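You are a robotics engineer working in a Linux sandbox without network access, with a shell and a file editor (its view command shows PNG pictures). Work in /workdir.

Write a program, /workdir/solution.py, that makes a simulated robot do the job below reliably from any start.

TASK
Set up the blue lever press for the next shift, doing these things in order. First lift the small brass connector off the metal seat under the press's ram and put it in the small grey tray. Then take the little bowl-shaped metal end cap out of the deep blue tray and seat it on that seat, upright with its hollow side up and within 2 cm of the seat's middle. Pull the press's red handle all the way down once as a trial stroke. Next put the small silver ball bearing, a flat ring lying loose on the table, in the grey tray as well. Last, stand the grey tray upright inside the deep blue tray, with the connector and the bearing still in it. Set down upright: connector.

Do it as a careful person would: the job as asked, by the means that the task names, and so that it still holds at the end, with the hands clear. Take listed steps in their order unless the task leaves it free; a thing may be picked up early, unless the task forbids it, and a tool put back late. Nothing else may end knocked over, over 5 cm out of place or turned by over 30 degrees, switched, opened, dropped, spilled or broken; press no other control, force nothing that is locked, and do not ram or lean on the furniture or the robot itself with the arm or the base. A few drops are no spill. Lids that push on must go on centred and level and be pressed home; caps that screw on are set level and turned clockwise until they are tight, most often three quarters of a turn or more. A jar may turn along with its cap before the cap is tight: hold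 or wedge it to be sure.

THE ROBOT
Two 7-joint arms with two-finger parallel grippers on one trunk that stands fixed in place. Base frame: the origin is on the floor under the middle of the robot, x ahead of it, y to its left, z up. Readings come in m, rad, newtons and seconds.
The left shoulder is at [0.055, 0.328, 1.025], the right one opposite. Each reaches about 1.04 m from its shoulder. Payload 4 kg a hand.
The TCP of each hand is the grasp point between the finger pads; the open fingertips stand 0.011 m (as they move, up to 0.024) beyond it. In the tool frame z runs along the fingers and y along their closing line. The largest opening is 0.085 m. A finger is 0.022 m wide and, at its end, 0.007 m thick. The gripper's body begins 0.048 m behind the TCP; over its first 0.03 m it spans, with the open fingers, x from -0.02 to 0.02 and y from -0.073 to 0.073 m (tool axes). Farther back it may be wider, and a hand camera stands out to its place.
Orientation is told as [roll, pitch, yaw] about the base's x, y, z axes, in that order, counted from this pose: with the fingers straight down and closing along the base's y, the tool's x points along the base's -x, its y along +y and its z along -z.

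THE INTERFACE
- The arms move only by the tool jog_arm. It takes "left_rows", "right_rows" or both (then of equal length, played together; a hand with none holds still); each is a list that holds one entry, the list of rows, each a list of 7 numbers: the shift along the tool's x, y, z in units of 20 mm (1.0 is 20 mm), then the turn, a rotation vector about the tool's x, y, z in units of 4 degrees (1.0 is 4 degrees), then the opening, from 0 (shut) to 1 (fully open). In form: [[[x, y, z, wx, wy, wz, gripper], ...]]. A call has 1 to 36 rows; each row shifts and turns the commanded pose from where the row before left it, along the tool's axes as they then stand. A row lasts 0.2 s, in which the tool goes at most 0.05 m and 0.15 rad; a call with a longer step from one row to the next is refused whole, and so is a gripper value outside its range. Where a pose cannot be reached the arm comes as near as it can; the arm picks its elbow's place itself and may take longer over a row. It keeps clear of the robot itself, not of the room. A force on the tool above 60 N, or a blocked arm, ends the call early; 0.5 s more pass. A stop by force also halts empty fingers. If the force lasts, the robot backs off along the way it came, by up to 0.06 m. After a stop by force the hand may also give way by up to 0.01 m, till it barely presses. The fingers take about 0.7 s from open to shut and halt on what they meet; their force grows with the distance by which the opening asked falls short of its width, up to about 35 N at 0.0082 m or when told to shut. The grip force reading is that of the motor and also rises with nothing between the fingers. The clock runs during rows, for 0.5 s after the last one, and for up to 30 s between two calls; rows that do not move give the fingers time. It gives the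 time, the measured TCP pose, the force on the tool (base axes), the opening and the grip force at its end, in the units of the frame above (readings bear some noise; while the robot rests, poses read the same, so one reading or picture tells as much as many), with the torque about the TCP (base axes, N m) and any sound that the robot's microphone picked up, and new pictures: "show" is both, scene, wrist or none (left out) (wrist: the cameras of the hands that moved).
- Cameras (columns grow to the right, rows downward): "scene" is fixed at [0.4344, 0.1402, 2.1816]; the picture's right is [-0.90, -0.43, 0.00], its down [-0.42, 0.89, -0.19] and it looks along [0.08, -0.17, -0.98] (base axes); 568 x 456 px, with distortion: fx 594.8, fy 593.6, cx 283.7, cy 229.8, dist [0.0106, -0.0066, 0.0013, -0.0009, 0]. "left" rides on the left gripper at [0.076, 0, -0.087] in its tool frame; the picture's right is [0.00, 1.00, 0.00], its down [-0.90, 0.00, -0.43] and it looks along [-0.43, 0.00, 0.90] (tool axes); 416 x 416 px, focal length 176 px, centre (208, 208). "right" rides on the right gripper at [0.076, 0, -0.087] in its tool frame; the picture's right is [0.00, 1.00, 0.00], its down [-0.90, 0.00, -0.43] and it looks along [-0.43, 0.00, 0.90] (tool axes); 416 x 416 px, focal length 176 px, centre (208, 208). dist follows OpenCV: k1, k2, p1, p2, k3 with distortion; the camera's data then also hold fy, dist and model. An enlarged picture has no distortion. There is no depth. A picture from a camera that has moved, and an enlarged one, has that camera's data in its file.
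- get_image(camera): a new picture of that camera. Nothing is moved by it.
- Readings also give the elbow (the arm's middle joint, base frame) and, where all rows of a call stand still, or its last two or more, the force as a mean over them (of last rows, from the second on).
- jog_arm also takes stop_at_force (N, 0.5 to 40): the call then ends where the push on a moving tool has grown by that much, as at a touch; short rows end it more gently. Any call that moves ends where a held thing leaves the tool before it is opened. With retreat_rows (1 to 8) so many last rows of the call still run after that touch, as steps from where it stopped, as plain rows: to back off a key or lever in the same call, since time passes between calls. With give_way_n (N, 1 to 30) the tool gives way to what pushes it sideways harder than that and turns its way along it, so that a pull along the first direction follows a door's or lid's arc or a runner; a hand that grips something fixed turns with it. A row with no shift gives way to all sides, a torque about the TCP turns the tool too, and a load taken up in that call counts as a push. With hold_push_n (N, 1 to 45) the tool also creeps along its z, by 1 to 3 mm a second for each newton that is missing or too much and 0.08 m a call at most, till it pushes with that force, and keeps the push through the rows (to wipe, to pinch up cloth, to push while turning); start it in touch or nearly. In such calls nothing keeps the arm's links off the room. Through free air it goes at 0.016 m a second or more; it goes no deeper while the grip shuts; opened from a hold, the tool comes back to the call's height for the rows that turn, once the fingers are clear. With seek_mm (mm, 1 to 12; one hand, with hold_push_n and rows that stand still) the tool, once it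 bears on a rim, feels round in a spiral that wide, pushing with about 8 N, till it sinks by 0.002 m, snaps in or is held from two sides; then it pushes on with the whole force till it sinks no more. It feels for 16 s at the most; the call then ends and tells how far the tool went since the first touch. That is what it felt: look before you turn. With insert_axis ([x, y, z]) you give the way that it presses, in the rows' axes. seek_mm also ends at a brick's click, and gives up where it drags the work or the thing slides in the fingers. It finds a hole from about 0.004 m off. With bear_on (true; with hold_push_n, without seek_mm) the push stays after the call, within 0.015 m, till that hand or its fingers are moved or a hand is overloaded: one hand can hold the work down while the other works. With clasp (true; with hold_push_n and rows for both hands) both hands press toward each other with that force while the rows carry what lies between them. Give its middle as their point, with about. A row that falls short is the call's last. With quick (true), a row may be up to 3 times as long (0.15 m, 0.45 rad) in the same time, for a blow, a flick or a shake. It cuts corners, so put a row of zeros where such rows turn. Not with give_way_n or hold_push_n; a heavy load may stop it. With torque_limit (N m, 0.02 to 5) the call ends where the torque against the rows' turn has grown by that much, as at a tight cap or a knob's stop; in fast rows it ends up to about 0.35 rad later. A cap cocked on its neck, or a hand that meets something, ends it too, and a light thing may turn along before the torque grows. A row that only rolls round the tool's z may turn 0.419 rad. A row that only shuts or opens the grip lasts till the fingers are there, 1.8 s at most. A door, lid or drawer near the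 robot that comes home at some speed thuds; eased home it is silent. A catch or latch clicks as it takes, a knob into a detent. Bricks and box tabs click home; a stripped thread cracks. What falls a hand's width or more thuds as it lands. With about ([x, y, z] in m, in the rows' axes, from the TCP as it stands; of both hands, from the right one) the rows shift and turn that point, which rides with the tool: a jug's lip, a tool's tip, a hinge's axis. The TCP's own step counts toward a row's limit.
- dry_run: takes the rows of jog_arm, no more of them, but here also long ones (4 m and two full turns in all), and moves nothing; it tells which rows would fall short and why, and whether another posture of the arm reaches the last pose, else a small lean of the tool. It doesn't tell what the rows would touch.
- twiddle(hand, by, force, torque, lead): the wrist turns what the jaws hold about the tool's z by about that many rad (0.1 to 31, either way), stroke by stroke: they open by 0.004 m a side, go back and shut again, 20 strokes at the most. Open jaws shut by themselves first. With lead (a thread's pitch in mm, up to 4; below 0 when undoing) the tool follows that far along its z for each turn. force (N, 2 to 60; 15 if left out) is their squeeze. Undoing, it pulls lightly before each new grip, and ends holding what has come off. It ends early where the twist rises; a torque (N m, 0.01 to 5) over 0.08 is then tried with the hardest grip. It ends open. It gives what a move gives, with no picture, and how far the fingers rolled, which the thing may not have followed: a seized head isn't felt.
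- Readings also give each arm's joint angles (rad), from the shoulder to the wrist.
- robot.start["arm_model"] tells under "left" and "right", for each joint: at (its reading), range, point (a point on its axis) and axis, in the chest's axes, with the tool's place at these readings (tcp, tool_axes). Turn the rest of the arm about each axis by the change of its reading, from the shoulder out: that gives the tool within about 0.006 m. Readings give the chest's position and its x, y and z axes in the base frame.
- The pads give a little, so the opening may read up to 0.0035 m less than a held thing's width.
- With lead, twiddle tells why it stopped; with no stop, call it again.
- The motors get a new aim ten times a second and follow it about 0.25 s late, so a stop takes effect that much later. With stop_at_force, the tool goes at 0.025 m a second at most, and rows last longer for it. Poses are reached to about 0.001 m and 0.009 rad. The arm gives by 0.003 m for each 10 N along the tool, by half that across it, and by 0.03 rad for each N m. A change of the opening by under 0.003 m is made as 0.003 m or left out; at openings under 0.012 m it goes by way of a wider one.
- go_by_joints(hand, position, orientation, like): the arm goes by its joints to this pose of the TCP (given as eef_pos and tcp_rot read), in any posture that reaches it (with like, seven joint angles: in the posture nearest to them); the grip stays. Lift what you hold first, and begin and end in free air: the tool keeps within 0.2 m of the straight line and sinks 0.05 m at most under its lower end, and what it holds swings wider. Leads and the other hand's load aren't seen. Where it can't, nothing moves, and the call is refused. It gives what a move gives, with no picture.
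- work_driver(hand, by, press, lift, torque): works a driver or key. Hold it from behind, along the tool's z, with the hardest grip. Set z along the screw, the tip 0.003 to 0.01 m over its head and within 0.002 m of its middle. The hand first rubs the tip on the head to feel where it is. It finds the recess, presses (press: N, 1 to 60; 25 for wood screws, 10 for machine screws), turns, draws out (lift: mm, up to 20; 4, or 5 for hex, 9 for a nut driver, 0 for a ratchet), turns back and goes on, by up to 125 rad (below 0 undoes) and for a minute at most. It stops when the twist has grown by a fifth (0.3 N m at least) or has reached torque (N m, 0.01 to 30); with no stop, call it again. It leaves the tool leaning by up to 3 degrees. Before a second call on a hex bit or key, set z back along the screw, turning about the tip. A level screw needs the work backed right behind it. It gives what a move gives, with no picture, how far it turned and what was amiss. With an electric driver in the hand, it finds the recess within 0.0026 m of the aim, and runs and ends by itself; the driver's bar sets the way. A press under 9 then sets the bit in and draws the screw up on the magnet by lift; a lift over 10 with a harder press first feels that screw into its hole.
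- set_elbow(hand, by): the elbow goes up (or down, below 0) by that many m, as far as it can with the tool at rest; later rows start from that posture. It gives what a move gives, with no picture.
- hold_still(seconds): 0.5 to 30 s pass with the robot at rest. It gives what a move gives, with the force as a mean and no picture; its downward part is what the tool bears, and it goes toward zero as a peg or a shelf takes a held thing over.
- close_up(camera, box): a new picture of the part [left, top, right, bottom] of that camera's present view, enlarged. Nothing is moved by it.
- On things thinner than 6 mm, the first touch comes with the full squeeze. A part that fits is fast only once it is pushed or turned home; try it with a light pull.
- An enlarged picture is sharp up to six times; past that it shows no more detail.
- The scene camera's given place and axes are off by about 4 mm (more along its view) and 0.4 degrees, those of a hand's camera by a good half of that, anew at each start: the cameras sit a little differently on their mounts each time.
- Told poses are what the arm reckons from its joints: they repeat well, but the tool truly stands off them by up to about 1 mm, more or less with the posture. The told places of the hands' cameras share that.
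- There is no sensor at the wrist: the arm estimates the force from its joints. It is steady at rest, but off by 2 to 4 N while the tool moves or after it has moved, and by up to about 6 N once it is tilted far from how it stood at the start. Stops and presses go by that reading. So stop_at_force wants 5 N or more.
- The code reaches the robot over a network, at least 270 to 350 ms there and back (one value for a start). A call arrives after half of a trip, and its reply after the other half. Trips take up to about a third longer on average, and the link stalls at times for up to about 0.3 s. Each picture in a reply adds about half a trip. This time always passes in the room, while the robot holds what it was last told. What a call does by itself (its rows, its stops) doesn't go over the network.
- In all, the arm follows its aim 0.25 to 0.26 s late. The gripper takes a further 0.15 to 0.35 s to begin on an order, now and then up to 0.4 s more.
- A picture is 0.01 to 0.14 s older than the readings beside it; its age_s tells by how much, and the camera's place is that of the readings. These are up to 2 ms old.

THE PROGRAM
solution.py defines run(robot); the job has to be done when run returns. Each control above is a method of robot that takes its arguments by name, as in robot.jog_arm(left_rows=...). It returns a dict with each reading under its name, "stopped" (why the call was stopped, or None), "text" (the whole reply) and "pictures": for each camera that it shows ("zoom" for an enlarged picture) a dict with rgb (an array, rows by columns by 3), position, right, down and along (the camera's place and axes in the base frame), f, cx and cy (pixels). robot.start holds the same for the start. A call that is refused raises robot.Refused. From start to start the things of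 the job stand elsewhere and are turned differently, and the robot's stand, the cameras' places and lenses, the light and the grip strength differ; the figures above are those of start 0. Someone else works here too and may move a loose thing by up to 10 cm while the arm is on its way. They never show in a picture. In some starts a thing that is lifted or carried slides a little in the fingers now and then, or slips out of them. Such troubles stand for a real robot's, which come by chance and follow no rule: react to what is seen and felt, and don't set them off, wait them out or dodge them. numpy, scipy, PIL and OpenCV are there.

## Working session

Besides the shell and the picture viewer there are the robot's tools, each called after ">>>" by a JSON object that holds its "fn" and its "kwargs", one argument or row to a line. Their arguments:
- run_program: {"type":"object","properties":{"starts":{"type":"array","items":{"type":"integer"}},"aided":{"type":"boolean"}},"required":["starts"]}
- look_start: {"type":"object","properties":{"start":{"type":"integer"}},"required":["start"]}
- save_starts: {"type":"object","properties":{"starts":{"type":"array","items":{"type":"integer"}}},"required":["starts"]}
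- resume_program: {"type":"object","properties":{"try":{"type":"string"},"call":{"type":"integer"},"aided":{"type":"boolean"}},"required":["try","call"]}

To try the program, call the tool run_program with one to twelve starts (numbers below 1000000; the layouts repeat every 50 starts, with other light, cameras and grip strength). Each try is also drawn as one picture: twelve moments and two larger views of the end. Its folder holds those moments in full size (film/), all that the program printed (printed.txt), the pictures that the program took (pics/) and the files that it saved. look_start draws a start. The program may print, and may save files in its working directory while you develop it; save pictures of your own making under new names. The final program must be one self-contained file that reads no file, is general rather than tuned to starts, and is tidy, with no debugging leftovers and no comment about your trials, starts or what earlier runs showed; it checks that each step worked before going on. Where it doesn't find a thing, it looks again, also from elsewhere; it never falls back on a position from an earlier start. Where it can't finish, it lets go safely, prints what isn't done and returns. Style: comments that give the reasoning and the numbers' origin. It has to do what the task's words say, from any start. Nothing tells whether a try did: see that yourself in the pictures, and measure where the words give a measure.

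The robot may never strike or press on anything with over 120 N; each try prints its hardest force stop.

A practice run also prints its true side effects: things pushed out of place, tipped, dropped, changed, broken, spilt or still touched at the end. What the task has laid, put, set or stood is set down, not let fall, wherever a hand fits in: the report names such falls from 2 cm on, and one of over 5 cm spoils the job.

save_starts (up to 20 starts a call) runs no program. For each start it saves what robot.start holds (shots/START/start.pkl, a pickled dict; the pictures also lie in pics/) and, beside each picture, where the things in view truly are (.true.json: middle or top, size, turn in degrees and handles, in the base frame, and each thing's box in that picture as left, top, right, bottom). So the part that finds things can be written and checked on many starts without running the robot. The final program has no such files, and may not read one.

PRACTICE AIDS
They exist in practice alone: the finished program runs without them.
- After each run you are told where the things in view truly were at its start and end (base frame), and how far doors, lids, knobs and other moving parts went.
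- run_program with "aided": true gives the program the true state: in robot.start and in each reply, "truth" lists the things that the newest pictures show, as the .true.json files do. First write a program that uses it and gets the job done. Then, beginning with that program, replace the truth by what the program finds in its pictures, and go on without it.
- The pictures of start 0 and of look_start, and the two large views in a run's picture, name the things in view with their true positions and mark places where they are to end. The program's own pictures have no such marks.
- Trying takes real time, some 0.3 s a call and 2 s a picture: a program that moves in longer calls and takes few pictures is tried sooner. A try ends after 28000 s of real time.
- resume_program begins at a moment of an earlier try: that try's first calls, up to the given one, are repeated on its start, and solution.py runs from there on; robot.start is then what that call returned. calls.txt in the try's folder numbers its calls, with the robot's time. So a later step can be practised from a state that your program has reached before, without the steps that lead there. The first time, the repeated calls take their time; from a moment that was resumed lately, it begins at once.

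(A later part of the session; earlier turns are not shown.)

```bash
cd /workdir; cat dev/p1_core.py dev/p2_rig.py
```

```text
import copy
import functools
import itertools
from collections import Counter, namedtuple

import cv2
import numpy as np
from scipy.spatial.transform import Rotation

# ---------------------------------------------------------------------------
# Sizes (m), measured on enlarged pictures of the equipment.  A place on the
# table is (x, y, yaw).  The press's own axes start at the seat's middle, with
# x running from the press's front to its back and y to the left.
# ---------------------------------------------------------------------------
TABLE_Z = 0.750
TABLE_SPAN = np.array([[-0.55, -0.35], [0.22, 0.42]])   # in the press's axes
PLATE_Z, PLATE_HALF = 0.790, (0.090, 0.150)             # the press's base plate
SEAT_Z, SEAT_HALF, POCKET_HALF, SEAT_RIM = 0.810, 0.034, 0.026, 0.005
RAM_Z, RAM_RADIUS, RAM_FEED = 0.899, 0.011, 0.060       # feed: a radian of the lever
BEAM_LOW, BEAM_HIGH = np.array([-0.035, -0.150, 1.080]), np.array([0.065, 0.150, 1.130])
PIVOT = np.array([0.050, -0.040, 1.160])                # the lever's, axis along y
LEVER_REST = np.radians(25.6)                           # from upright
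LEVER_SWEEP = np.radians(76.4)                          # till the ram bottoms in the cap
HANDLE_FROM, HANDLE_TO, HANDLE_RADIUS = 0.232, 0.322, 0.015    # along the lever

TRAY_HALF = {"blue": np.array([0.130, 0.095]), "grey": np.array([0.085, 0.065])}
TRAY_HEIGHT = {"blue": 0.110, "grey": 0.045}
TRAY_RIM, TRAY_FLOOR = 0.017, 0.007

# Round parts, as (radius, from height, to height) of each cylinder.
PART_SHAPE = {
    "connector": [(0.0115, 0.0, 0.010), (0.0055, 0.010, 0.036)],
    "cap": [(0.0235, 0.0, 0.007), (0.019, 0.007, 0.016)],
    "bearing": [(0.011, 0.0, 0.007)],
}

UP = np.array([0.0, 0.0, 1.0])
TOOL_DOWN = np.diag([-1.0, 1.0, -1.0])   # the tool's axes at zero roll, pitch and yaw
MAX_OPENING = 0.085


class Setback(Exception):
    """A step did not go as planned; the caller looks again and tries anew."""


# ---------------------------------------------------------------------------
# Poses are 4 x 4 matrices, singly or stacked.
# ---------------------------------------------------------------------------
def unit(v):
    v = np.asarray(v, float)
    return v / np.linalg.norm(v, axis=-1, keepdims=True)


def wrap(angle, period=2 * np.pi):
    return (angle + period / 2) % period - period / 2


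def turn(rotvec):
    rotvec = np.asarray(rotvec, float)
    return Rotation.from_rotvec(rotvec.reshape(-1, 3)).as_matrix().reshape(rotvec.shape + (3,))


def rotvec_of(R):
    return Rotation.from_matrix(R.reshape(-1, 3, 3)).as_rotvec().reshape(R.shape[:-1])


def pose(R=np.eye(3), p=np.zeros(3)):
    R, p = np.asarray(R, float), np.asarray(p, float)
    T = np.zeros(np.broadcast_shapes(R.shape[:-2], p.shape[:-1]) + (4, 4))
    T[..., :3, :3], T[..., :3, 3], T[..., 3, 3] = R, p, 1.0
    return T


def standing(place, z=0.0):
    """The pose of an upright thing at (x, y, yaw) with its foot at height z."""
    place = np.asarray(place, float)
    return pose(turn(place[..., 2:3] * UP), place * [1, 1, 0] + z * UP)


def place_of(T):
    return np.array([T[0, 3], T[1, 3], np.arctan2(T[1, 0], T[0, 0])])


def apply(T, points):
    return np.asarray(points, float) @ np.swapaxes(T[..., :3, :3], -1, -2) + (
        T[..., None, :3, 3] if np.ndim(points) > 1 else T[..., :3, 3])


def shifted(T, by):
    return pose(T[..., :3, :3], T[..., :3, 3] + by)


def leaning(heading, lean, camera_up):
    """Tool axes with a level closing line and fingers that point down and toward a heading."""
    R = turn(heading * UP) @ turn([0.0, -lean, 0.0]) @ TOOL_DOWN
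    return R @ np.diag([-1.0, -1.0, 1.0]) if camera_up else R


def between(A, B, step=0.02, angle=0.1):
    """Even poses on the straight way from A (left out) to B."""
    spin = rotvec_of(B[:3, :3] @ A[:3, :3].T)
    shift = B[:3, 3] - A[:3, 3]
    n = int(np.ceil(max(np.linalg.norm(shift) / step, np.linalg.norm(spin) / angle, 1e-6)))
    s = np.arange(1, n + 1)[:, None] / n
    return pose(turn(s * spin) @ A[:3, :3], A[:3, 3] + s * shift)


def through(corners, step=0.02, angle=0.1):
    legs = [between(A, B, step, angle) for A, B in zip(corners[:-1], corners[1:])]
    return np.concatenate([corners[0][None]] + legs)


def polyline(corners, spacing):
    corners = np.asarray(corners, float)
    legs = [np.linspace(a, b, int(np.linalg.norm(b - a) / spacing) + 1, endpoint=False)
            for a, b in zip(corners[:-1], corners[1:])]
    return np.concatenate(legs + [corners[-1:]])


def rectangle(half, z):
    return np.array([[sx * half[0], sy * half[1], z]
                     for sx, sy in ((1, 1), (-1, 1), (-1, -1), (1, -1), (1, 1))])


def circle(radius, z, n):
    a = (np.arange(n) + 0.5) * 2 * np.pi / n
    return np.stack([radius * np.cos(a), radius * np.sin(a), np.full(n, z)], -1)


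def box_corners(low, high):
    return np.array(list(itertools.product(*zip(low, high))))


def box_edges(low, high, spacing):
    corners = box_corners(low, high)
    return np.concatenate([polyline([a, b], spacing) for a, b in itertools.combinations(corners, 2)
                           if np.count_nonzero(a != b) == 1])


def grid(*axes):
    return np.stack(np.meshgrid(*axes, indexing="ij"), -1).reshape(-1, len(axes))


# ---------------------------------------------------------------------------
# The arm's kinematics.  Predicting the joints lets a grip be chosen so that
# the whole carry stays clear of joint limits and of the furniture.
# ---------------------------------------------------------------------------
class Arm:
    def __init__(self, model, chest):
        self.at = np.array(model["at"])
        self.limits = np.array(model["range"])
        self.points = apply(chest, model["point"])
        self.axes = unit(model["axis"]) @ chest[:3, :3].T
        self.tool = chest @ pose(Rotation.from_matrix(np.array(model["tool_axes"]).T).as_matrix(),
                                 model["tcp"])
        cross = np.cross(np.eye(3), self.axes[:, None])
        self.cross, self.cross2 = cross, cross @ cross
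        # With all joints at zero the arm stands straight up, and its axes alternate z, y, z ...
        straight, points, axes = (a[0] for a in self.forward(np.zeros((1, 7))))
        self.straight = straight[:3, :3]
        self.signs = np.sign(axes[:, 1] + axes[:, 2])
        self.shoulder = points[1]
        self.upper, self.fore = points[3, 2] - points[1, 2], points[5, 2] - points[3, 2]
        self.hand = straight[2, 3] - points[5, 2]

    def forward(self, q):
        """Tool poses, and each joint's point and axis, for rows of joint angles."""
        R, t = np.eye(3)[None], np.zeros((1, 3))
        points, axes = np.empty((2, len(q), 7, 3))
        for i in range(7):
            points[:, i], axes[:, i] = R @ self.points[i] + t, R @ self.axes[i]
            a = (q[:, i] - self.at[i])[:, None, None]
            R = R @ (np.eye(3) + np.sin(a) * self.cross[i] + (1 - np.cos(a)) * self.cross2[i])
            t = points[:, i] - R @ self.points[i]
        return pose(R, t) @ self.tool, points, axes

    def solve(self, q, T, rounds=3):
        """Least joint motion to the pose T, which is also how jog_arm moves the elbow."""
        for _ in range(rounds):
            now, points, axes = self.forward(q)
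            spin = 0.5 * np.cross(now[:, :3, :3], T[..., :3, :3], axis=-2).sum(-1)
            miss = np.concatenate([T[..., :3, 3] - now[:, :3, 3], spin], -1)
            J = np.concatenate([np.cross(axes, now[:, None, :3, 3] - points), axes], -1)
            pull = np.linalg.solve(np.swapaxes(J, 1, 2) @ J + 1e-5 * np.eye(6), miss[..., None])
            q = q + np.clip((J @ pull)[..., 0], -0.4, 0.4)
        return q, np.linalg.norm(miss, axis=-1)

    def stretch(self, T):
        """How far the wrist is from the shoulder, as a share of the straight arm."""
        wrist = T[..., :3, 3] - self.hand * T[..., :3, 2]
        return np.linalg.norm(wrist - self.shoulder, axis=-1) / (self.upper + self.fore)

    def postures(self, T):
        """Joint angles that reach T: elbow up or to a side, shoulder and wrist either way."""
        line = T[:3, 3] - self.hand * T[:3, 2] - self.shoulder
        span = np.linalg.norm(line)
        bend = (span ** 2 - self.upper ** 2 - self.fore ** 2) / (2 * self.upper * self.fore)
        if abs(bend) >= 1:
            return np.zeros((0, 7))
        bend, along = np.arccos(bend), line / span
        rise = np.arcsin(self.fore * np.sin(bend) / span)
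        out = turn(np.radians(np.arange(-75, 76, 15))[:, None] * along) @ unit(UP - along[2] * along)
        z = np.cos(rise) * along + np.sin(rise) * out
        x = np.sin(rise) * along - np.cos(rise) * out
        upper = np.stack([x, np.cross(z, x), z], -1)
        wrist = np.swapaxes(upper @ turn([0, bend, 0]), 1, 2) @ T[:3, :3] @ self.straight.T

        def both_ways(R):
            a = np.stack([np.arctan2(R[:, 1, 2], R[:, 0, 2]), np.arccos(np.clip(R[:, 2, 2], -1, 1)),
                          np.arctan2(R[:, 2, 1], -R[:, 2, 0])], -1)
            return a, wrap(a * [1, -1, 1] + [np.pi, 0, np.pi])

        q = np.concatenate([np.column_stack([a, np.full(len(a), bend), b])
                            for a in both_ways(upper) for b in both_ways(wrist)])
        q, miss = self.solve(q * self.signs, T, 5)
        return q[(miss < 1e-3) & (self.slack(q) > 0)]

    def slack(self, q):
        return np.minimum(q - self.limits[:, 0], self.limits[:, 1] - q).min(-1)

    def track(self, q, path):
        """Joint angles (posture, step, joint) along a path, and which postures keep up with it."""
        steps, good = [], np.ones(len(q), bool)
        for T in path:
            q, miss = self.solve(q, T)
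            steps.append(q)
            good &= miss < 2e-3
        return np.stack(steps, 1), good

    def balls(self, q):
        """Centres of balls of LINK_RADIUS that cover the upper arm and the forearm."""
        points = self.forward(q)[1]
        s = np.linspace(0, 1, 6)[:, None]
        return np.concatenate([points[:, None, 1] * (1 - s) + points[:, None, 3] * s,
                               points[:, None, 3] * (1 - s[1:]) + points[:, None, 5] * s[1:]], 1)


LINK_RADIUS = 0.055


# ---------------------------------------------------------------------------
# The hand's shape in tool axes, measured on pictures from the other hand.
# ---------------------------------------------------------------------------
PAD_HALF, PAD_THICK, PAD_LONG = 0.011, 0.0065, 0.0375


def tip_reach(width):
    """How far the fingertips stand beyond the TCP; they swing forward as they shut."""
    return float(np.interp(width, [0.0, 0.020, 0.035, 0.050, 0.070, 0.085],
                           [0.0242, 0.0243, 0.0233, 0.0213, 0.0165, 0.011]))


def finger_outlines(width):
    """(y, z) corners and half width in x of one finger's pad, back, outer and inner link."""
    y, z = width / 2, tip_reach(width)
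    knuckle = (0.063 + 0.12 * width, -0.068 - 0.29 * width)
    return [
        ([(y, z - PAD_LONG), (y, z), (y + PAD_THICK, z), (y + PAD_THICK, z - 0.007)], PAD_HALF),
        ([(y + PAD_THICK, z - 0.007), (y + 0.013, z - 0.010), (y + 0.013, z - 0.040)], PAD_HALF),
        ([(y, z - 0.040), (y + 0.013, z - 0.040), (y + 0.032, z - 0.046), knuckle, (0.042, -0.095)], 0.014),
        ([(y + 0.003, z - 0.045), (0.008, -0.078), (0.022, -0.085), (y + 0.016, z - 0.050)], 0.020),
    ]


def finger_points(outline, half, spacing):
    line = polyline(outline, spacing)
    return [np.column_stack([np.full(len(line), x), side * line[:, 0], line[:, 1]])
            for side in (-1, 1) for x in (-half, half)]


CAMERA_AT, CAMERA_ALONG = np.array([0.076, 0.0, -0.087]), np.array([-0.43, 0.0, 0.90])
PALM = ([-0.018, -0.030, -0.100], [0.018, 0.030, -0.048])
HAND_BODY = np.concatenate([
    box_edges(*PALM, 0.012),
    box_edges([-0.055, -0.016, -0.122], [-0.030, 0.016, -0.085], 0.006),    # box opposite the camera
    apply(pose(turn([0, np.radians(-25.5), 0]), [0.083, 0, -0.099]),        # camera
          box_edges([-0.012, -0.016, -0.013], [0.012, 0.016, 0.013], 0.006)),
    polyline([[0.037, 0, -0.123], [0.072, 0, -0.107]], 0.006),              # its bracket
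    box_edges([0.035, -0.045, -0.168], [0.081, 0.045, -0.143], 0.010),      # housing on the wrist
    circle(0.039, -0.102, 28),
])
WRIST_BALLS = np.array([[0, 0, z, 0.040] for z in np.arange(-0.135, -0.27, -0.015)] + [[0, 0, -0.31, 0.060]])


@functools.lru_cache(maxsize=32)
def hand_cloud(width):
    """Points on the fingers, which may come near a floor, and balls on all the rest."""
    parts = [np.concatenate(finger_points(*o, 0.006)) for o in finger_outlines(width)]
    rest = np.concatenate(parts[2:] + [HAND_BODY])
    return np.concatenate(parts[:2]), np.concatenate([np.column_stack([rest, np.zeros(len(rest))]), WRIST_BALLS])


def thing_cloud(name):
    if name in TRAY_HALF:
        return np.concatenate([polyline(rectangle(TRAY_HALF[name], z), 0.01) for z in (0, TRAY_HEIGHT[name])])
    return np.concatenate([circle(r, z, 12) for r, *heights in PART_SHAPE[name] for z in heights])


# How a part may come to rest after a fall, against the spot under its middle: the
# connector on its hexagon's edge and its barb, the cap hollow side down.
FALLEN = {"connector": pose(turn([0, np.radians(103), 0]), [-0.0175, 0, 0.0125]),
          "cap": pose(turn([0, np.pi, 0]), [0, 0, 0.016])}


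def upright(T):
    return T[2, 2] > 0.9


def height_of(name):
    return thing_cloud(name)[:, 2].max()


def middle_of(name, T):
    return apply(T, height_of(name) / 2 * UP)


def radius_of(name):
    return np.linalg.norm(thing_cloud(name) - height_of(name) / 2 * UP, axis=1).max()


# ---------------------------------------------------------------------------
# Where everything stands, and how near a hand or an arm comes to it.
# ---------------------------------------------------------------------------
def box_distance(points, low, high):
    d = np.maximum(np.float32(low) - points, points - np.float32(high))
    x, y, z = d[..., 0], d[..., 1], d[..., 2]
    outside = np.sqrt(np.maximum(x, 0) ** 2 + np.maximum(y, 0) ** 2 + np.maximum(z, 0) ** 2)
    return outside + np.minimum(np.maximum(np.maximum(x, y), z), 0)


def rod_distance(points, a, b, radius):
    d, line = points - np.float32(a), np.float32(np.subtract(b, a))
    d = d - np.clip(d @ line / (line @ line), 0, 1)[..., None] * line
    return np.sqrt(np.einsum("...i,...i", d, d)) - radius


def lever_point(angle, reach):
    return PIVOT + reach * np.array([-np.sin(angle), 0.0, np.cos(angle)])


class Bench:
    """The press's pose and each loose thing's (origin at the middle of its foot)."""

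    def __init__(self, press):
        self.press, self.things = press, {}
        self.lever = LEVER_REST   # None for the hand that works it
        self.guest = None         # balls (x, y, z, radius) on the other arm while that stays at the bench

    def but(self, **changes):
        other = copy.copy(self)
        vars(other).update(changes)
        return other

    def without(self, *names):
        return self.but(things={n: T for n, T in self.things.items() if n not in names})

    def having(self, name, T):
        return self.but(things={**self.things, name: T})

    def on_table(self, points, margin=0.0):
        local = apply(np.linalg.inv(self.press), points)[..., :2]
        return np.all((local > TABLE_SPAN[0] + margin) & (local < TABLE_SPAN[1] - margin), -1)

    def level(self, spots):
        """The height of what a small thing would rest on at each of these spots."""
        def within(T, half):
            return np.all(np.abs((spots - T[:2, 3]) @ T[:2, :2]) < half, -1)

        z = np.where(within(self.press, PLATE_HALF), PLATE_Z, TABLE_Z)
        z[within(self.press, SEAT_HALF)] = SEAT_Z
        for name, half in TRAY_HALF.items():
            if name in self.things:
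                z[within(self.things[name], half)] = self.things[name][2, 3] + TRAY_FLOOR
        return z

    def distance(self, points, floors=True):
        """From each point to the nearest solid; floors are what things stand on."""
        def local(T):
            return (points - np.float32(T[:3, 3])) @ np.float32(T[:3, :3])

        points = np.float32(points)
        p = local(self.press)
        mirrored = np.stack([p[..., 0], np.abs(p[..., 1]), p[..., 2]], -1)
        ram_z = RAM_Z - RAM_FEED * ((self.lever or LEVER_REST) - LEVER_REST)
        found = [
            box_distance(p, (-PLATE_HALF[0], -PLATE_HALF[1], 0), (*PLATE_HALF, PLATE_Z - (0 if floors else 0.005))),
            box_distance(p, BEAM_LOW, BEAM_HIGH + 0.012 * UP),                 # with its nuts
            box_distance(p, (-0.012, -0.057, 1.1), (0.075, 0.027, 1.215)),     # head and ram's top
            rod_distance(mirrored, (0.015, 0.12, PLATE_Z), (0.015, 0.12, 1.1), 0.013),
            rod_distance(p, (0, 0, ram_z + RAM_RADIUS / 2), (0, 0, 1.1), RAM_RADIUS),
            TABLE_SPAN[1, 0] - p[..., 0],                                      # conveyor and its posts
        ]
        if self.lever:
            found.append(rod_distance(p, PIVOT, lever_point(self.lever, HANDLE_TO), HANDLE_RADIUS))
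        if self.guest is not None:
            found += [np.linalg.norm(points - ball[:3], axis=-1) - ball[3] for ball in np.float32(self.guest)]
        if floors:
            found.append(p[..., 2] - TABLE_Z - TRAY_FLOOR)
            found.append(box_distance(p, (-SEAT_HALF, -SEAT_HALF, 0), (SEAT_HALF, SEAT_HALF, SEAT_Z + SEAT_RIM)))
        for name, T in self.things.items():
            p = local(T)
            if name in TRAY_HALF:
                half = TRAY_HALF[name]
                inside = np.minimum(half[0] - np.abs(p[..., 0]), half[1] - np.abs(p[..., 1])) - TRAY_RIM
                outer = box_distance(p, (*-half, -1), (*half, TRAY_HEIGHT[name]))
                found.append(np.where(inside > 0, np.hypot(inside, np.maximum(outer, 0)), outer))
            else:
                r, top = PART_SHAPE[name][0][0], PART_SHAPE[name][-1][2]
                found.append(box_distance(p, (-r, -r, 0), (r, r, top)))
        return np.min(found, 0)

    def sight(self, eyes, points):
        """How narrowly the line of sight from each eye to its point misses everything."""
        s = np.linspace(0.2, 1.0, 12)[:, None]
        return self.distance(eyes[:, None] * s + (points[..., None, :] + 0.01 * UP) * (1 - s), False).min(1)

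    def room(self, poses, width, load=None):
        """The least gap at each tool pose; load holds points of a carried thing in tool axes."""
        fingers, rest = hand_cloud(width)
        if load is not None:
            fingers = np.concatenate([fingers, load])
        gaps = []
        for part in np.array_split(poses, len(poses) // 64 + 1):
            gaps.append(np.minimum(self.distance(apply(part, fingers), False).min(-1),
                                   (self.distance(apply(part, rest[:, :3])) - rest[:, 3]).min(-1)))
        return np.concatenate(gaps)


# ---------------------------------------------------------------------------
# Moving the robot.
# ---------------------------------------------------------------------------
HANDS = ("left", "right")
TWIN = {"left": "right", "right": "left"}
JOINT_SLACK = 0.10    # rad kept from every limit, so that the arm follows the predicted path
SWING_ROOM = 0.035    # gap kept during free swings, whose path is known least well


class Rig:
    def __init__(self, robot):
        self.robot, self.state = robot, robot.start
        chest = pose(np.array(self.state["chest axes"]).T, self.state["chest position"])
        self.arms = {h: Arm(self.state["arm_model"][h], chest) for h in HANDS}
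        self.asked = {h: MAX_OPENING for h in HANDS}
        self.aim = {h: self.tool(h) for h in HANDS}   # the commanded poses, from which rows count
        # Parked, an arm is swung aside at its first joint, off the table and out of the scene camera's way.
        self.parked = {h: np.maximum(self.joints(h) - 1.2 * np.eye(7)[0], self.arms[h].limits[:, 0] + 0.05)
                       for h in HANDS}
        self.random = np.random.default_rng(0)

    def tool(self, hand):
        R = Rotation.from_euler("xyz", self.state[hand + "_tcp_rot"]).as_matrix() @ TOOL_DOWN
        return pose(R, self.state[hand + "_eef_pos"])

    def joints(self, hand):
        return np.array(self.state[hand + "_joint angles"])

    def opening(self, hand):
        return self.state[hand + "_opening"]

    def force(self, hand):
        return np.array(self.state[hand + "_contact_force"])

    def play(self, hand, poses, **options):
        """Runs through the poses, one a row.  Returns why it was stopped, or None."""
        for first in range(0, len(poses), 36):
            rows = []
            for T in poses[first:first + 36]:
                step = np.linalg.inv(self.aim[hand]) @ T
                rows.append([*map(float, step[:3, 3] / 0.02), *map(float, np.degrees(rotvec_of(step[:3, :3])) / 4),
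                             self.asked[hand] / MAX_OPENING])
                self.aim[hand] = T
            self.state = self.robot.jog_arm(**{hand + "_rows": [rows]}, **options)
            why = self.state["stopped"] or ("out of reach" if "out of reach" in self.state["text"] else None)
            if why:
                self.aim[hand] = self.tool(hand)
                return why
        return None

    def feel(self, hand, goal, force, step):
        """Creeps toward goal.  Returns whether something was touched on the way."""
        why = self.play(hand, between(self.aim[hand], goal, step), stop_at_force=force)
        if why and "as much as was asked" not in why:
            raise Setback(f"the {hand} hand was stopped: {why}")
        return bool(why)

    def blocked(self, hand, goal, force, step):
        """Whether the way to goal is barred.  A false touch, from the wandering reading, does not come twice."""
        return all(self.feel(hand, goal, force, step) and np.linalg.norm(self.tool(hand)[:3, 3] - goal[:3, 3]) > 0.002
                   for _ in range(2))

    def move(self, hand, *corners, step=0.02):
        """Goes through free air by these poses."""
        for _ in range(2):
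            why = self.play(hand, through([self.aim[hand], *corners], step, 4 * step)[1:])
            if why:
                raise Setback(f"the {hand} hand was stopped: {why}")
            # Poses are reached to about 1 mm.  More than that means the aim on record has drifted.
            if np.linalg.norm(self.tool(hand)[:3, 3] - corners[-1][:3, 3]) < 0.0025:
                return
            self.aim[hand], corners = self.tool(hand), corners[-1:]

    def grip(self, hand, width):
        self.asked[hand] = float(np.clip(width, 0.0, MAX_OPENING))
        self.play(hand, [self.aim[hand]])
        return self.opening(hand)

    def body(self, hand, q):
        """Centres of balls that cover an arm with its hand, and their radii."""
        arm = self.arms[hand]
        ends = np.array([[0, 0, -0.03, 0.08], [0.03, 0, -0.12, 0.08], [0, 0, -0.21, 0.05]])
        balls = arm.balls(q)
        return (np.concatenate([balls, apply(arm.forward(q)[0], ends[:, :3])], 1),
                np.concatenate([np.full(balls.shape[1], LINK_RADIUS), ends[:, 3]]))

    def as_guest(self, hand, q):
        """An arm at these joint angles, as an obstacle for the other one."""
        centres, radii = self.body(hand, q[None])
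        return np.column_stack([centres[0], radii])

    def arm_room(self, hand, q, bench):
        """For rows of joint angles: the gap to the bench and to the rest of the robot, the other arm parked."""
        centres, radii = self.body(hand, q)
        links = centres[:, 2:-3]
        gaps = [bench.distance(links).min(-1) - LINK_RADIUS,
                1.80 - centres[..., 2].max(-1),                                    # lamps, scene camera
                (rod_distance(centres, (-0.05, 0, 0), (-0.05, 0, 2.5), 0.035) - radii).min(-1)]   # mast
        for arm in self.arms.values():                                            # the arms' own posts
            gaps.append((rod_distance(centres[:, -5:], arm.shoulder - UP, arm.shoulder, 0.055) - radii[-5:]).min(-1))
        theirs, their_radii = self.body(TWIN[hand], self.parked[TWIN[hand]][None])
        apart = np.linalg.norm(centres[:, :, None] - theirs[0], axis=-1) - radii[:, None] - their_radii
        return np.min(gaps + [apart.min((1, 2))], 0)

    def swing_room(self, hand, q, bench):
        tool_room = bench.room(self.arms[hand].forward(q)[0], self.asked[hand])
        return np.minimum(tool_room, self.arm_room(hand, q, bench))

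    def route(self, hand, goal, bench):
        """Joint angles to pass through on a clear way to goal, the shortest that is found."""
        arm, start = self.arms[hand], self.joints(hand)
        ends = self.swing_room(hand, np.array([start, goal]), bench)

        def clear(a, b):
            q = np.linspace(a, b, int(np.abs(b - a).max() / 0.05) + 2)
            # Near the two ends the gap may be as small as it is there, but has to open up.
            need = np.minimum(SWING_ROOM, np.minimum(ends[0] + 0.05 * np.abs(q - start).max(1),
                                                     ends[1] + 0.05 * np.abs(q - goal).max(1)) - 0.004)
            return all(np.all(self.swing_room(hand, q[k], bench) >= need[k])
                       for k in (slice(None, None, 6), slice(None)))

        def raised(q, by):
            q = q[None]
            for T in between(arm.forward(q)[0][0], shifted(arm.forward(q)[0][0], by)):
                nearer, miss = arm.solve(q, T)
                if miss[0] > 2e-3 or arm.slack(nearer)[0] < 0.03:
                    break
                q = nearer
            return q[0]

        def drawn_in(q):
            return raised(q, 0.15 * UP + 0.10 * unit((arm.shoulder - arm.forward(q[None])[0][0, :3, 3]) * [1, 1, 0]))

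        if clear(start, goal):
            return [goal]
        firsts = [[]] + [[q] for q in [drawn_in(start)] if clear(start, q)]
        lasts = [[]] + [[q] for q in [drawn_in(goal)] if clear(q, goal)]
        middles = (start + goal) / 2 + self.random.normal(size=(400, 7)) * np.linspace(0.2, 1.3, 400)[:, None]
        middles = middles[arm.slack(middles) > JOINT_SLACK]
        middles = middles[self.swing_room(hand, middles, bench) > 2 * SWING_ROOM]
        for middle in [[]] + [[q] for q in middles]:
            for first, last in itertools.product(firsts, lasts):
                inner = [(first or [start])[0], *middle, (last or [goal])[0]]
                if all(clear(a, b) for a, b in zip(inner[:-1], inner[1:])):
                    return first + middle + last + [goal]
        raise Setback(f"no clear way for the {hand} arm")

    def swing(self, hand, corners):
        """Goes by these joint angles, in legs short enough for go_by_joints to take them as they are."""
        for corner in corners:
            way = np.linspace(self.joints(hand), corner, 61)[1:]
            # Near a straight wrist a longer leg may end in another posture than the one asked for.
            stride = np.where(np.abs(way[:, 5]) < 0.4, 0.2, 1.0)
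            effort = np.cumsum(np.abs(way[1] - way[0]).max() / stride)
            for share in np.linspace(0, 1, int(effort[-1]) + 2)[1:]:
                self.swing_leg(hand, way[np.searchsorted(effort, share * effort[-1])])

    def swing_leg(self, hand, q):
        T = self.arms[hand].forward(q[None])[0][0]
        angles = Rotation.from_matrix(T[:3, :3] @ TOOL_DOWN).as_euler("xyz")
        try:
            self.state = self.robot.go_by_joints(hand=hand, position=T[:3, 3].tolist(),
                                                 orientation=angles.tolist(), like=q.tolist())
        except self.robot.Refused as why:
            if np.abs(q - self.joints(hand)).max() < 0.15:
                raise Setback(f"the {hand} arm refused a swing: {why}")
            self.swing_leg(hand, (self.joints(hand) + q) / 2)
            return self.swing_leg(hand, q)
        self.aim[hand] = T
        if self.state["stopped"] or np.abs(self.joints(hand) - q).max() > 0.25:
            self.aim[hand] = self.tool(hand)
            raise Setback(f"the {hand} arm did not swing as planned: {self.state['stopped']}")

    def park(self, hand, bench):
        if np.abs(self.joints(hand) - self.parked[hand]).max() > 0.3:
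            twin = self.as_guest(TWIN[hand], self.joints(TWIN[hand]))
            self.swing(hand, self.route(hand, self.parked[hand], bench.but(guest=twin)))

    def go(self, hand, goal, bench):
        """The other arm makes way first, unless it is meant to stay."""
        if bench.guest is None:
            self.park(TWIN[hand], bench)
        self.swing(hand, self.route(hand, goal, bench))
```

```bash
cd /workdir; cat dev/p3_vision.py
```

```text
# ---------------------------------------------------------------------------
# Seeing.  Every thing has a known shape, so it is found by sliding its edges
# over a picture until the contrast across them is greatest.
# ---------------------------------------------------------------------------
def ramp(x, zero, one):
    return np.clip((x - zero) / (one - zero), 0.0, 1.0)


def colour_layer(rgb, name):
    """How much each pixel looks like a material; ratios are used, since the light varies."""
    if name == "rgb":
        return np.log(rgb + 25.0)
    r, g, b = rgb[..., 0], rgb[..., 1], rgb[..., 2]
    top = rgb.max(-1) + 15.0
    if name in ("blue", "press"):
        # Green lies 0.2 to 0.35 of the way from red to blue on the tray, 0.5 to 0.65 on the press.
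        light = ramp((g - r) / np.maximum(b - r, 10.0), 0.36, 0.50)
        blue = ramp((b - r) / top, 0.15, 0.45) * ramp((b - g) / top, 0.03, 0.16)
        return blue * (light if name == "press" else 1 - light)
    if name == "grey":
        return ramp((rgb.max(-1) - rgb.min(-1)) / top, 0.50, 0.05)
    if name == "red":
        return np.clip((r - np.maximum(g, b)) / top, -0.15, 0.3) / 0.3
    if name == "brass":
        # Its sides mirror the green mat and look olive, but it never has much blue.
        return ramp((np.minimum(r, g + 5) - b) / top, -0.05, 0.22)
    return -top / 150   # "dark"


class View:
    def __init__(self, picture, shift=0.0):
        self.rgb = np.asarray(picture["rgb"], np.float32)
        self.origin = np.array(picture["position"]) + shift
        self.axes = Rotation.from_matrix([picture[k] for k in ("right", "down", "along")]).as_matrix()
        self.focal = np.array([picture["f"], picture.get("fy", picture["f"])])
        self.centre = np.array([picture["cx"], picture["cy"]]) - 0.5   # to array indices
        self.dist = picture.get("dist")
        self.open = np.ones(self.rgb.shape[:2], np.uint8)   # 0 where something stands in the way
        self.layers = {}

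    def pixels(self, points):
        p = (points - self.origin) @ self.axes.T
        xy = p[..., :2] / np.maximum(p[..., 2:], 0.01)
        if self.dist is not None:
            k1, k2, p1, p2, k3 = self.dist
            r2 = np.minimum((xy ** 2).sum(-1, keepdims=True), 2.0)
            xy = xy * (1 + r2 * (k1 + r2 * (k2 + r2 * k3)) + 2 * xy @ [[p2], [p1]]) + r2 * [p2, p1]
        return np.clip(xy * self.focal + self.centre, -1e4, 1e4)

    def scale(self, point):
        """Pixels a metre at this point."""
        return self.focal[0] / max((point - self.origin) @ self.axes[2], 0.01)

    def rays(self, pixels):
        xy = (np.asarray(pixels) - self.centre) / self.focal
        return unit(np.concatenate([xy, np.ones_like(xy[..., :1])], -1)) @ self.axes

    def on_level(self, pixel, z):
        ray = self.rays(pixel)
        return self.origin + ray * (z - self.origin[2]) / ray[2]

    def down_to(self, z, bench):
        """This view without the pixels whose rays meet something before they come down to height z."""
        rows, columns = self.open.shape
        rays = self.rays(grid(np.arange(1.5, rows, 4), np.arange(1.5, columns, 4))[:, ::-1])
        end = (z - self.origin[2]) / np.minimum(rays[:, 2], -0.02)
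        gone = np.zeros(len(rays))
        for _ in range(40):   # each ray may safely go on as far as the nearest solid is away
            on = gone < end
            gone[on] += np.maximum(bench.distance(self.origin + gone[on, None] * rays[on], False), 0) * 1.2
        free = np.uint8(gone >= end).reshape(len(np.arange(1.5, rows, 4)), -1)
        view = copy.copy(self)
        view.open = self.open & cv2.resize(free, (columns, rows), interpolation=cv2.INTER_NEAREST)
        return view

    def shows(self, points, margin=0.0):
        """Which points are in plain view, together with this much round them."""
        size = 2 * int(margin * self.scale(points.mean(0))) + 1
        inner = cv2.erode(self.open, np.ones((size, size), np.uint8), borderValue=0)
        return self.read(inner, points[:, None])[:, 0] > 0

    def hide(self, points, margin=0.0):
        """Masks out the convex body that has these corners."""
        points = points[(points - self.origin) @ self.axes[2] > 0.01]
        if len(points) >= 3:
            hull = cv2.convexHull(np.int32(self.pixels(points)))
            cv2.fillConvexPoly(self.open, hull, 0)
            cv2.polylines(self.open, [hull], True, 0, int(min(200, 2 * margin * self.scale(points.mean(0)))) + 1)

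    def layer(self, name, blur):
        blur = round(2 * np.log2(max(blur, 0.5)))
        if (name, blur) not in self.layers:
            if name not in self.layers:
                self.layers[name] = colour_layer(cv2.GaussianBlur(self.rgb, (0, 0), 0.6), name)
            self.layers[name, blur] = cv2.GaussianBlur(self.layers[name], (0, 0), 2 ** (blur / 2))
        return self.layers[name, blur]

    def read(self, image, points):
        """An image's values at rows of points; zero outside the picture."""
        at = np.float32(self.pixels(points))
        return np.concatenate([cv2.remap(image, part, None, cv2.INTER_LINEAR)
                               for part in np.array_split(at, len(at) // 30000 + 1)])

    def contrast(self, edges, poses, width):
        """At each pose: the mean contrast across the edges (about 0 to 1), and the share in view.

        edges is a list of (layer, full contrast, points, outward directions) in the thing's axes.
        A material has to lie inside its edge; an "rgb" edge counts whichever side is brighter.
        """
        total, seen, count = 0.0, 0.0, 0
        blur = 0.6 * width * self.scale(apply(poses[0], edges[0][2].mean(0)))
        for name, full, at, out in edges:
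            def change(way):
                ends = [apply(poses, at + side * width * way) for side in (-1, 1)]
                return self.read(self.layer(name, blur), ends[0]) - self.read(self.layer(name, blur), ends[1]), ends

            step, (inner, outer) = change(out)
            if name == "rgb":   # an edge that crosses the expected one does not count
                lengthwise = change(unit(np.cross(out, at - apply(np.linalg.inv(poses[0]), self.origin))))[0]
                step = np.maximum(np.abs(step).mean(-1) - 2 * np.abs(lengthwise).mean(-1), 0)
            visible = self.read(self.open, inner) & self.read(self.open, outer)
            total = total + (visible * step / (np.abs(step) + full)).sum(-1)
            seen, count = seen + visible.sum(-1), count + len(at)
        # A few edges that happen to be in view must not make a good score by themselves.
        return total / np.maximum(seen, 0.45 * count), seen / count


def line_edge(corners, spacing):
    """Points on a level outline that runs anticlockwise, and the directions out of it."""
    line = polyline(corners, spacing)
    return (line[1:] + line[:-1]) / 2, unit(np.cross(np.diff(line, axis=0), UP))


def ring_edge(radius, z, n=32):
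    return circle(radius, z, n), circle(1.0, 0.0, n)


def unhidden(view, T, outlines, profile, spacing):
    """Those points on a turned part's outlines that the part itself does not hide, and the directions across them.

    profile is the part's half section, as (radius, height) corners.
    """
    eye = apply(np.linalg.inv(T), view.origin)
    at, out = map(np.concatenate, zip(*(line_edge([*line, line[0]], spacing) for line in outlines)))
    sight = unit(eye - at)
    ray = at[:, None] + np.arange(0.0015, 0.04, 0.001)[:, None] * sight[:, None]
    r, z = np.hypot(ray[..., :1], ray[..., 1:2]), ray[..., 2:]
    (r0, z0), (r1, z1) = np.transpose(profile), np.roll(profile, 1, 0).T
    crossings = ((z0 > z) != (z1 > z)) & (r < r0 + (z - z0) * (r1 - r0) / (z1 - z0 + 1e-12))
    bare = ~np.any(crossings.sum(-1) % 2, 1)
    return at[bare], unit(np.cross(np.cross(UP, out), sight))[bare]


def silhouette(view, T, bodies, spacing):
    """The outline of a union of convex bodies at pose T, as this view sees it."""
    eye = apply(np.linalg.inv(T), view.origin)
    facing = unit(np.concatenate(bodies).mean(0) - eye)
    across = np.linalg.svd(facing[None])[2][1:]

    def flat(points):
        return np.float32(1000 * (points - eye) @ across.T / ((points - eye) @ facing)[:, None])

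    hulls = [body[cv2.convexHull(flat(body), returnPoints=False)[:, 0]] for body in bodies]
    at, out = [], []
    for hull in hulls:
        line = polyline([*hull, hull[0]], spacing)
        middle = (line[1:] + line[:-1]) / 2
        normal = unit(np.cross(np.diff(line, axis=0), middle - eye))
        normal *= np.sign(((middle - hull.mean(0)) * normal).sum(-1, keepdims=True))
        bare = np.array([all(cv2.pointPolygonTest(flat(other), p.tolist(), False) < 0
                             for other in hulls if other is not hull)
                         for p in flat(middle + 0.3 * spacing * normal)])
        at.append(middle[bare])
        out.append(normal[bare])
    return np.concatenate(at), np.concatenate(out)


PRESS_BODIES = [box_corners((-PLATE_HALF[0], -PLATE_HALF[1], TABLE_Z), (*PLATE_HALF, PLATE_Z)),
                box_corners(BEAM_LOW, BEAM_HIGH),
                box_corners((0.030, -0.025, BEAM_HIGH[2]), (0.070, 0.025, 1.185))]
CAP_PROFILE = [(0.024, 0.004), (0.024, 0.0063), (0.0198, 0.0078), (0.0181, 0.016), (0.0131, 0.016), (0.0108, 0.0136),
               (0.0108, 0.009), (0.0, 0.009), (0.0, 0.004)]
UPTURNED_PROFILE = [(0.024, 0.004), (0.024, 0.0063), (0.0181, 0.016)]
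HEXAGON, BARB_TIP = circle(0.012, 0.0105, 6), circle(0.004, 0.036, 12)
CONNECTOR_BODIES = [np.concatenate([HEXAGON, HEXAGON * [1, 1, 0]]),
                    np.concatenate([circle(0.0057, 0.0105, 12), circle(0.0057, 0.031, 12), BARB_TIP])]
BARB_PROFILE = [(0.0057, 0.0), (0.0057, 0.031), (0.004, 0.036), (0.0, 0.036), (0.0, 0.0)]
HANDLE_BODY = apply(pose(turn([0, -LEVER_REST, 0]), PIVOT),
                    np.concatenate([circle(HANDLE_RADIUS, z, 12) for z in (HANDLE_FROM, HANDLE_TO)]))


def tray_body(name):
    return box_corners((*-TRAY_HALF[name], 0.003), (*TRAY_HALF[name], TRAY_HEIGHT[name]))


def edges_of(name, view, T):
    """The edges by which a thing at about the pose T is known."""
    if name == "press":
        return [("press", 0.3, *silhouette(view, T, PRESS_BODIES, 0.015)),
                ("red", 0.3, *silhouette(view, T, [HANDLE_BODY], 0.015))]
    if name == "seat":
        # The rim's top mirrors the ceiling and is grey; its sides mirror the blue plate.
        outer, inner = (line_edge(rectangle([h, h], SEAT_Z + SEAT_RIM), 0.004) for h in (SEAT_HALF, POCKET_HALF))
        return [("grey", 0.3, *outer), ("rgb", 0.2, *outer), ("rgb", 0.2, *inner)]
    if name in TRAY_HALF:
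        half, top = TRAY_HALF[name], TRAY_HEIGHT[name]
        return [(name, 0.15, *silhouette(view, T, [tray_body(name)], half[1] / 7)),
                ("rgb", 0.15, *line_edge(rectangle(half, top), half[1] / 4)),
                ("rgb", 0.15, *line_edge(rectangle(half - TRAY_RIM, top), half[1] / 4))]
    if name == "cap" and not upright(T):   # a plain disc
        outline = silhouette(view, T, [np.concatenate([circle(r, z, 32) for r, z in UPTURNED_PROFILE])], 0.005)
        return [("grey", 0.3, *outline), ("rgb", 0.15, *outline)]
    if name == "cap":
        return [("rgb", 0.15, *unhidden(view, T, [circle(r, z, 24) for r, z in CAP_PROFILE[:6]], CAP_PROFILE, 1.0))]
    if name == "bearing":
        seal, bore = ring_edge(0.0088, 0.007, 16), ring_edge(0.0056, 0.007, 16)
        return [("red", 0.2, *seal), ("red", 0.2, bore[0], -bore[1]), ("rgb", 0.3, *ring_edge(0.011, 0.007, 16))]
    outline = silhouette(view, T, CONNECTOR_BODIES, 0.003)
    if not upright(T):
        return [("brass", 0.3, *outline), ("rgb", 0.15, *outline)]
    # The connector's sides mirror the mat; only what faces up is sure to look like brass.
    tops = unhidden(view, T, [HEXAGON, BARB_TIP], BARB_PROFILE, 0.003)
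    return [("brass", 0.3, *tops), ("rgb", 0.15, *tops), ("rgb", 0.15, *outline)]


# For each thing: the width of the first, coarse search step, and the arm on which a turn acts (0: round).
SEARCH = {"press": (0.012, 0.15), "seat": (0.002, 0.0), "blue": (0.008, 0.13),
          "grey": (0.006, 0.085), "cap": (0.002, 0.0), "bearing": (0.0015, 0.0), "connector": (0.002, 0.012)}


def nudged(T, steps):
    """T shifted on the level and turned about its own foot by rows of (dx, dy, dyaw)."""
    return pose(turn(steps[:, 2:3] * UP) @ T[:3, :3], T[:3, 3] + steps * [1, 1, 0])


def polish(view, name, T, width):
    """Climbs from T to the best fit with ever finer steps; gives the pose, its score and share in view."""
    arm = SEARCH[name][1]
    near = np.arange(-2, 3) / 2
    # A round part's rings lie close together, so the search reaches past the next one.
    steps = grid(near, near, near / arm) if arm else grid(*[np.arange(-12, 13) / 2] * 2, [0.0])
    finest = max(1.2 / view.scale(T[:3, 3]), SEARCH[name][0] / 5)
    width = max(width, finest)
    while True:
        edges = edges_of(name, view, T)
        for stride in (width, width / 2) if width > finest else (width, width / 2, width / 4):
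            poses = nudged(T, steps * stride)
            score, seen = view.contrast(edges, poses, width)
            T = poses[score.argmax()]
        if width <= finest:
            return T, score.max(), seen[score.argmax()]
        width = max(width / 2, finest)


def search(view, name, spots, turns, tries=4):
    """The best fit of a thing, starting from any of these spots in any of these turns."""
    if not len(spots):
        return None, 0.0, 0.0
    width = max(SEARCH[name][0], 1.0 / view.scale(spots.mean(0)))
    poses, scores = [], []
    for R in turns:
        edges = edges_of(name, view, shifted(R, spots.mean(0)))
        poses.append(shifted(R, spots))
        scores += [view.contrast(edges, part, width)[0] for part in np.array_split(poses[-1], len(spots) // 5000 + 1)]
    poses, scores, fits = np.concatenate(poses), np.concatenate(scores), []
    while len(fits) < tries and scores.max() > -1:
        T = poses[scores.argmax()]
        fits.append(polish(view, name, T, width))
        # The next try starts from a different hill.
        scores[(np.linalg.norm(poses[:, :3, 3] - T[:3, 3], axis=1) < 2.5 * width)
               & (np.abs(poses[:, :3, 0] @ T[:3, 0]) > 0.95)] = -1
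    return max(fits, key=lambda fit: fit[1])


def disc(centre, radius, step):
    line = np.arange(-int(radius / step), int(radius / step) + 1) * step
    offsets = grid(line, line, [0.0])
    return centre + offsets[np.linalg.norm(offsets, axis=1) <= radius]


def yawed(degrees):
    return standing(np.radians(degrees)[:, None] * UP)


def find_press(view):
    """The press is the largest light blue patch; it faces the robot to within a right angle."""
    count, labels, stats, centres = cv2.connectedComponentsWithStats(np.uint8(view.layer("press", 3) > 0.4))
    fits = [(None, 0.0, 0.0)]
    for i in 1 + np.argsort(-stats[1:, cv2.CC_STAT_AREA])[:2]:
        guess = view.on_level(centres[i], (PLATE_Z + BEAM_HIGH[2]) / 2) * [1, 1, 0]
        turns = yawed(np.degrees(np.arctan2(guess[1], guess[0])) + np.arange(-90, 91, 6))
        fits.append(search(view, "press", disc(guess, 0.15, 0.015), turns))
    return max(fits, key=lambda fit: fit[1])


def find_thing(view, name, spots):
    """Searches only those spots where the thing's colour shows; a part may be upright or fallen."""
    layer, size, least = {"blue": ("blue", 0.04, 0.3), "grey": ("grey", 0.025, 0.4), "cap": ("grey", 0.010, 0.3),
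                          "bearing": ("red", 0.004, -0.35), "connector": ("brass", 0.004, 0.2)}[name]
    if len(spots):
        points = spots + (0.010 if name == "connector" else height_of(name) / 2) * UP
        colour = view.read(view.layer(layer, size * view.scale(points.mean(0))), points[:, None])[:, 0]
        # A tray may be known by its rim while its middle is hidden.
        spots = spots[(colour > least) | (name in TRAY_HALF) & ~view.shows(points, size)]
    turns = np.arange(0, 180, 6) if name in TRAY_HALF else np.arange(0, 60, 15) if name == "connector" else np.zeros(1)
    best = search(view, name, spots, yawed(turns))
    if name in FALLEN:
        T, score, seen = search(view, name, spots, yawed(np.arange(0, 360, 360 if name == "cap" else 15)) @ FALLEN[name])
        # An upright cap has the disc's outline too, so the disc wins only where the rings are missing.
        best = max(best, (T, score * (0.55 if name == "cap" else 1.0), seen), key=lambda fit: fit[1])
    return best


def mount_error(view, tool):
    """Where a hand's camera truly sits against its told place (tool axes), from the open fingertips."""
    y, z, at, out = 0.0430, 0.0105, [], []
    lines = [([[PAD_HALF, y, z], [-PAD_HALF, y, z], [-PAD_HALF, y, z - 0.030]], [0, -1, 0]),
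             ([[PAD_HALF, y + 0.006, z], [PAD_HALF, y, z]], [0.8, 0, 0.6])]
    for (corners, outward), side in itertools.product(lines, ([1, 1, 1], [1, -1, 1])):
        at.append(polyline(corners, 0.0012)[1:-1] * side)
        out.append(np.tile(np.multiply(outward, side), (len(at[-1]), 1)))
    edges = [("dark", 0.4, np.concatenate(at), np.concatenate(out))]
    best, near = np.zeros(3), np.arange(-4, 5)
    for width, stride in ((0.003, 0.0015), (0.0015, 0.0007), (0.0007, 0.0003), (0.0007, 0.0001)):
        steps = best + grid(near, near, near) * stride
        best = steps[view.contrast(edges, tool @ pose(p=steps), width)[0].argmax()]
    return -best


class Eyes:
    """Takes pictures, corrected for how the cameras sit and masked where the robot is in the way."""

    def __init__(self, rig):
        self.rig = rig
        self.first = {camera: View(picture) for camera, picture in rig.state["pictures"].items()}
        self.first_tool = {hand: rig.tool(hand) for hand in HANDS}
        self.mount = {hand: np.zeros(3) for hand in HANDS}
        self.scene_shift = np.zeros(3)
        for hand in HANDS:
            tips = View(self.picture(hand, rig.tool(hand)[:3, 3], 0.06))
            self.mount[hand] = mount_error(tips, rig.tool(hand))

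    def picture(self, camera, centre=None, radius=0.0):
        """The camera's whole view, or an enlargement that takes in a ball round centre."""
        if centre is not None:
            lens = self.first[camera]
            if camera in HANDS:
                centre = apply(self.first_tool[camera] @ np.linalg.inv(self.rig.tool(camera)), centre)
            size = np.array(lens.open.shape[::-1])
            half = size * max(radius * lens.scale(centre) / size.min(), 1 / 12)   # sharp up to six times
            if half[0] < 0.45 * size[0]:
                middle = np.clip(lens.pixels(centre), half, size - half)
                box = np.round([*(middle - half), *(middle + half)]).astype(int).tolist()
                return self.rig.robot.close_up(camera=camera, box=box)["pictures"]["zoom"]
        return self.rig.robot.get_image(camera=camera)["pictures"][camera]

    def view(self, camera, centre=None, radius=0.0):
        rig, picture = self.rig, self.picture(camera, centre, radius)
        if camera == "scene":
            view = View(picture, self.scene_shift)
            for hand in HANDS:
                centres, radii = rig.body(hand, rig.joints(hand)[None])
                for ball, r in zip(centres[0], radii):
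                    cv2.circle(view.open, np.int32(view.pixels(ball)).tolist(), int(r * view.scale(ball)), 0, -1)
            return view
        tool = rig.tool(camera)
        view = View(picture, tool[:3, :3] @ self.mount[camera])
        view.hide(apply(tool, box_corners(*PALM)))
        for outline, half in finger_outlines(rig.opening(camera)):
            sides = finger_points(outline, half, 1.0)
            for finger in (sides[:2], sides[2:]):
                view.hide(apply(tool, np.concatenate(finger)), 0.001)
        return view
```

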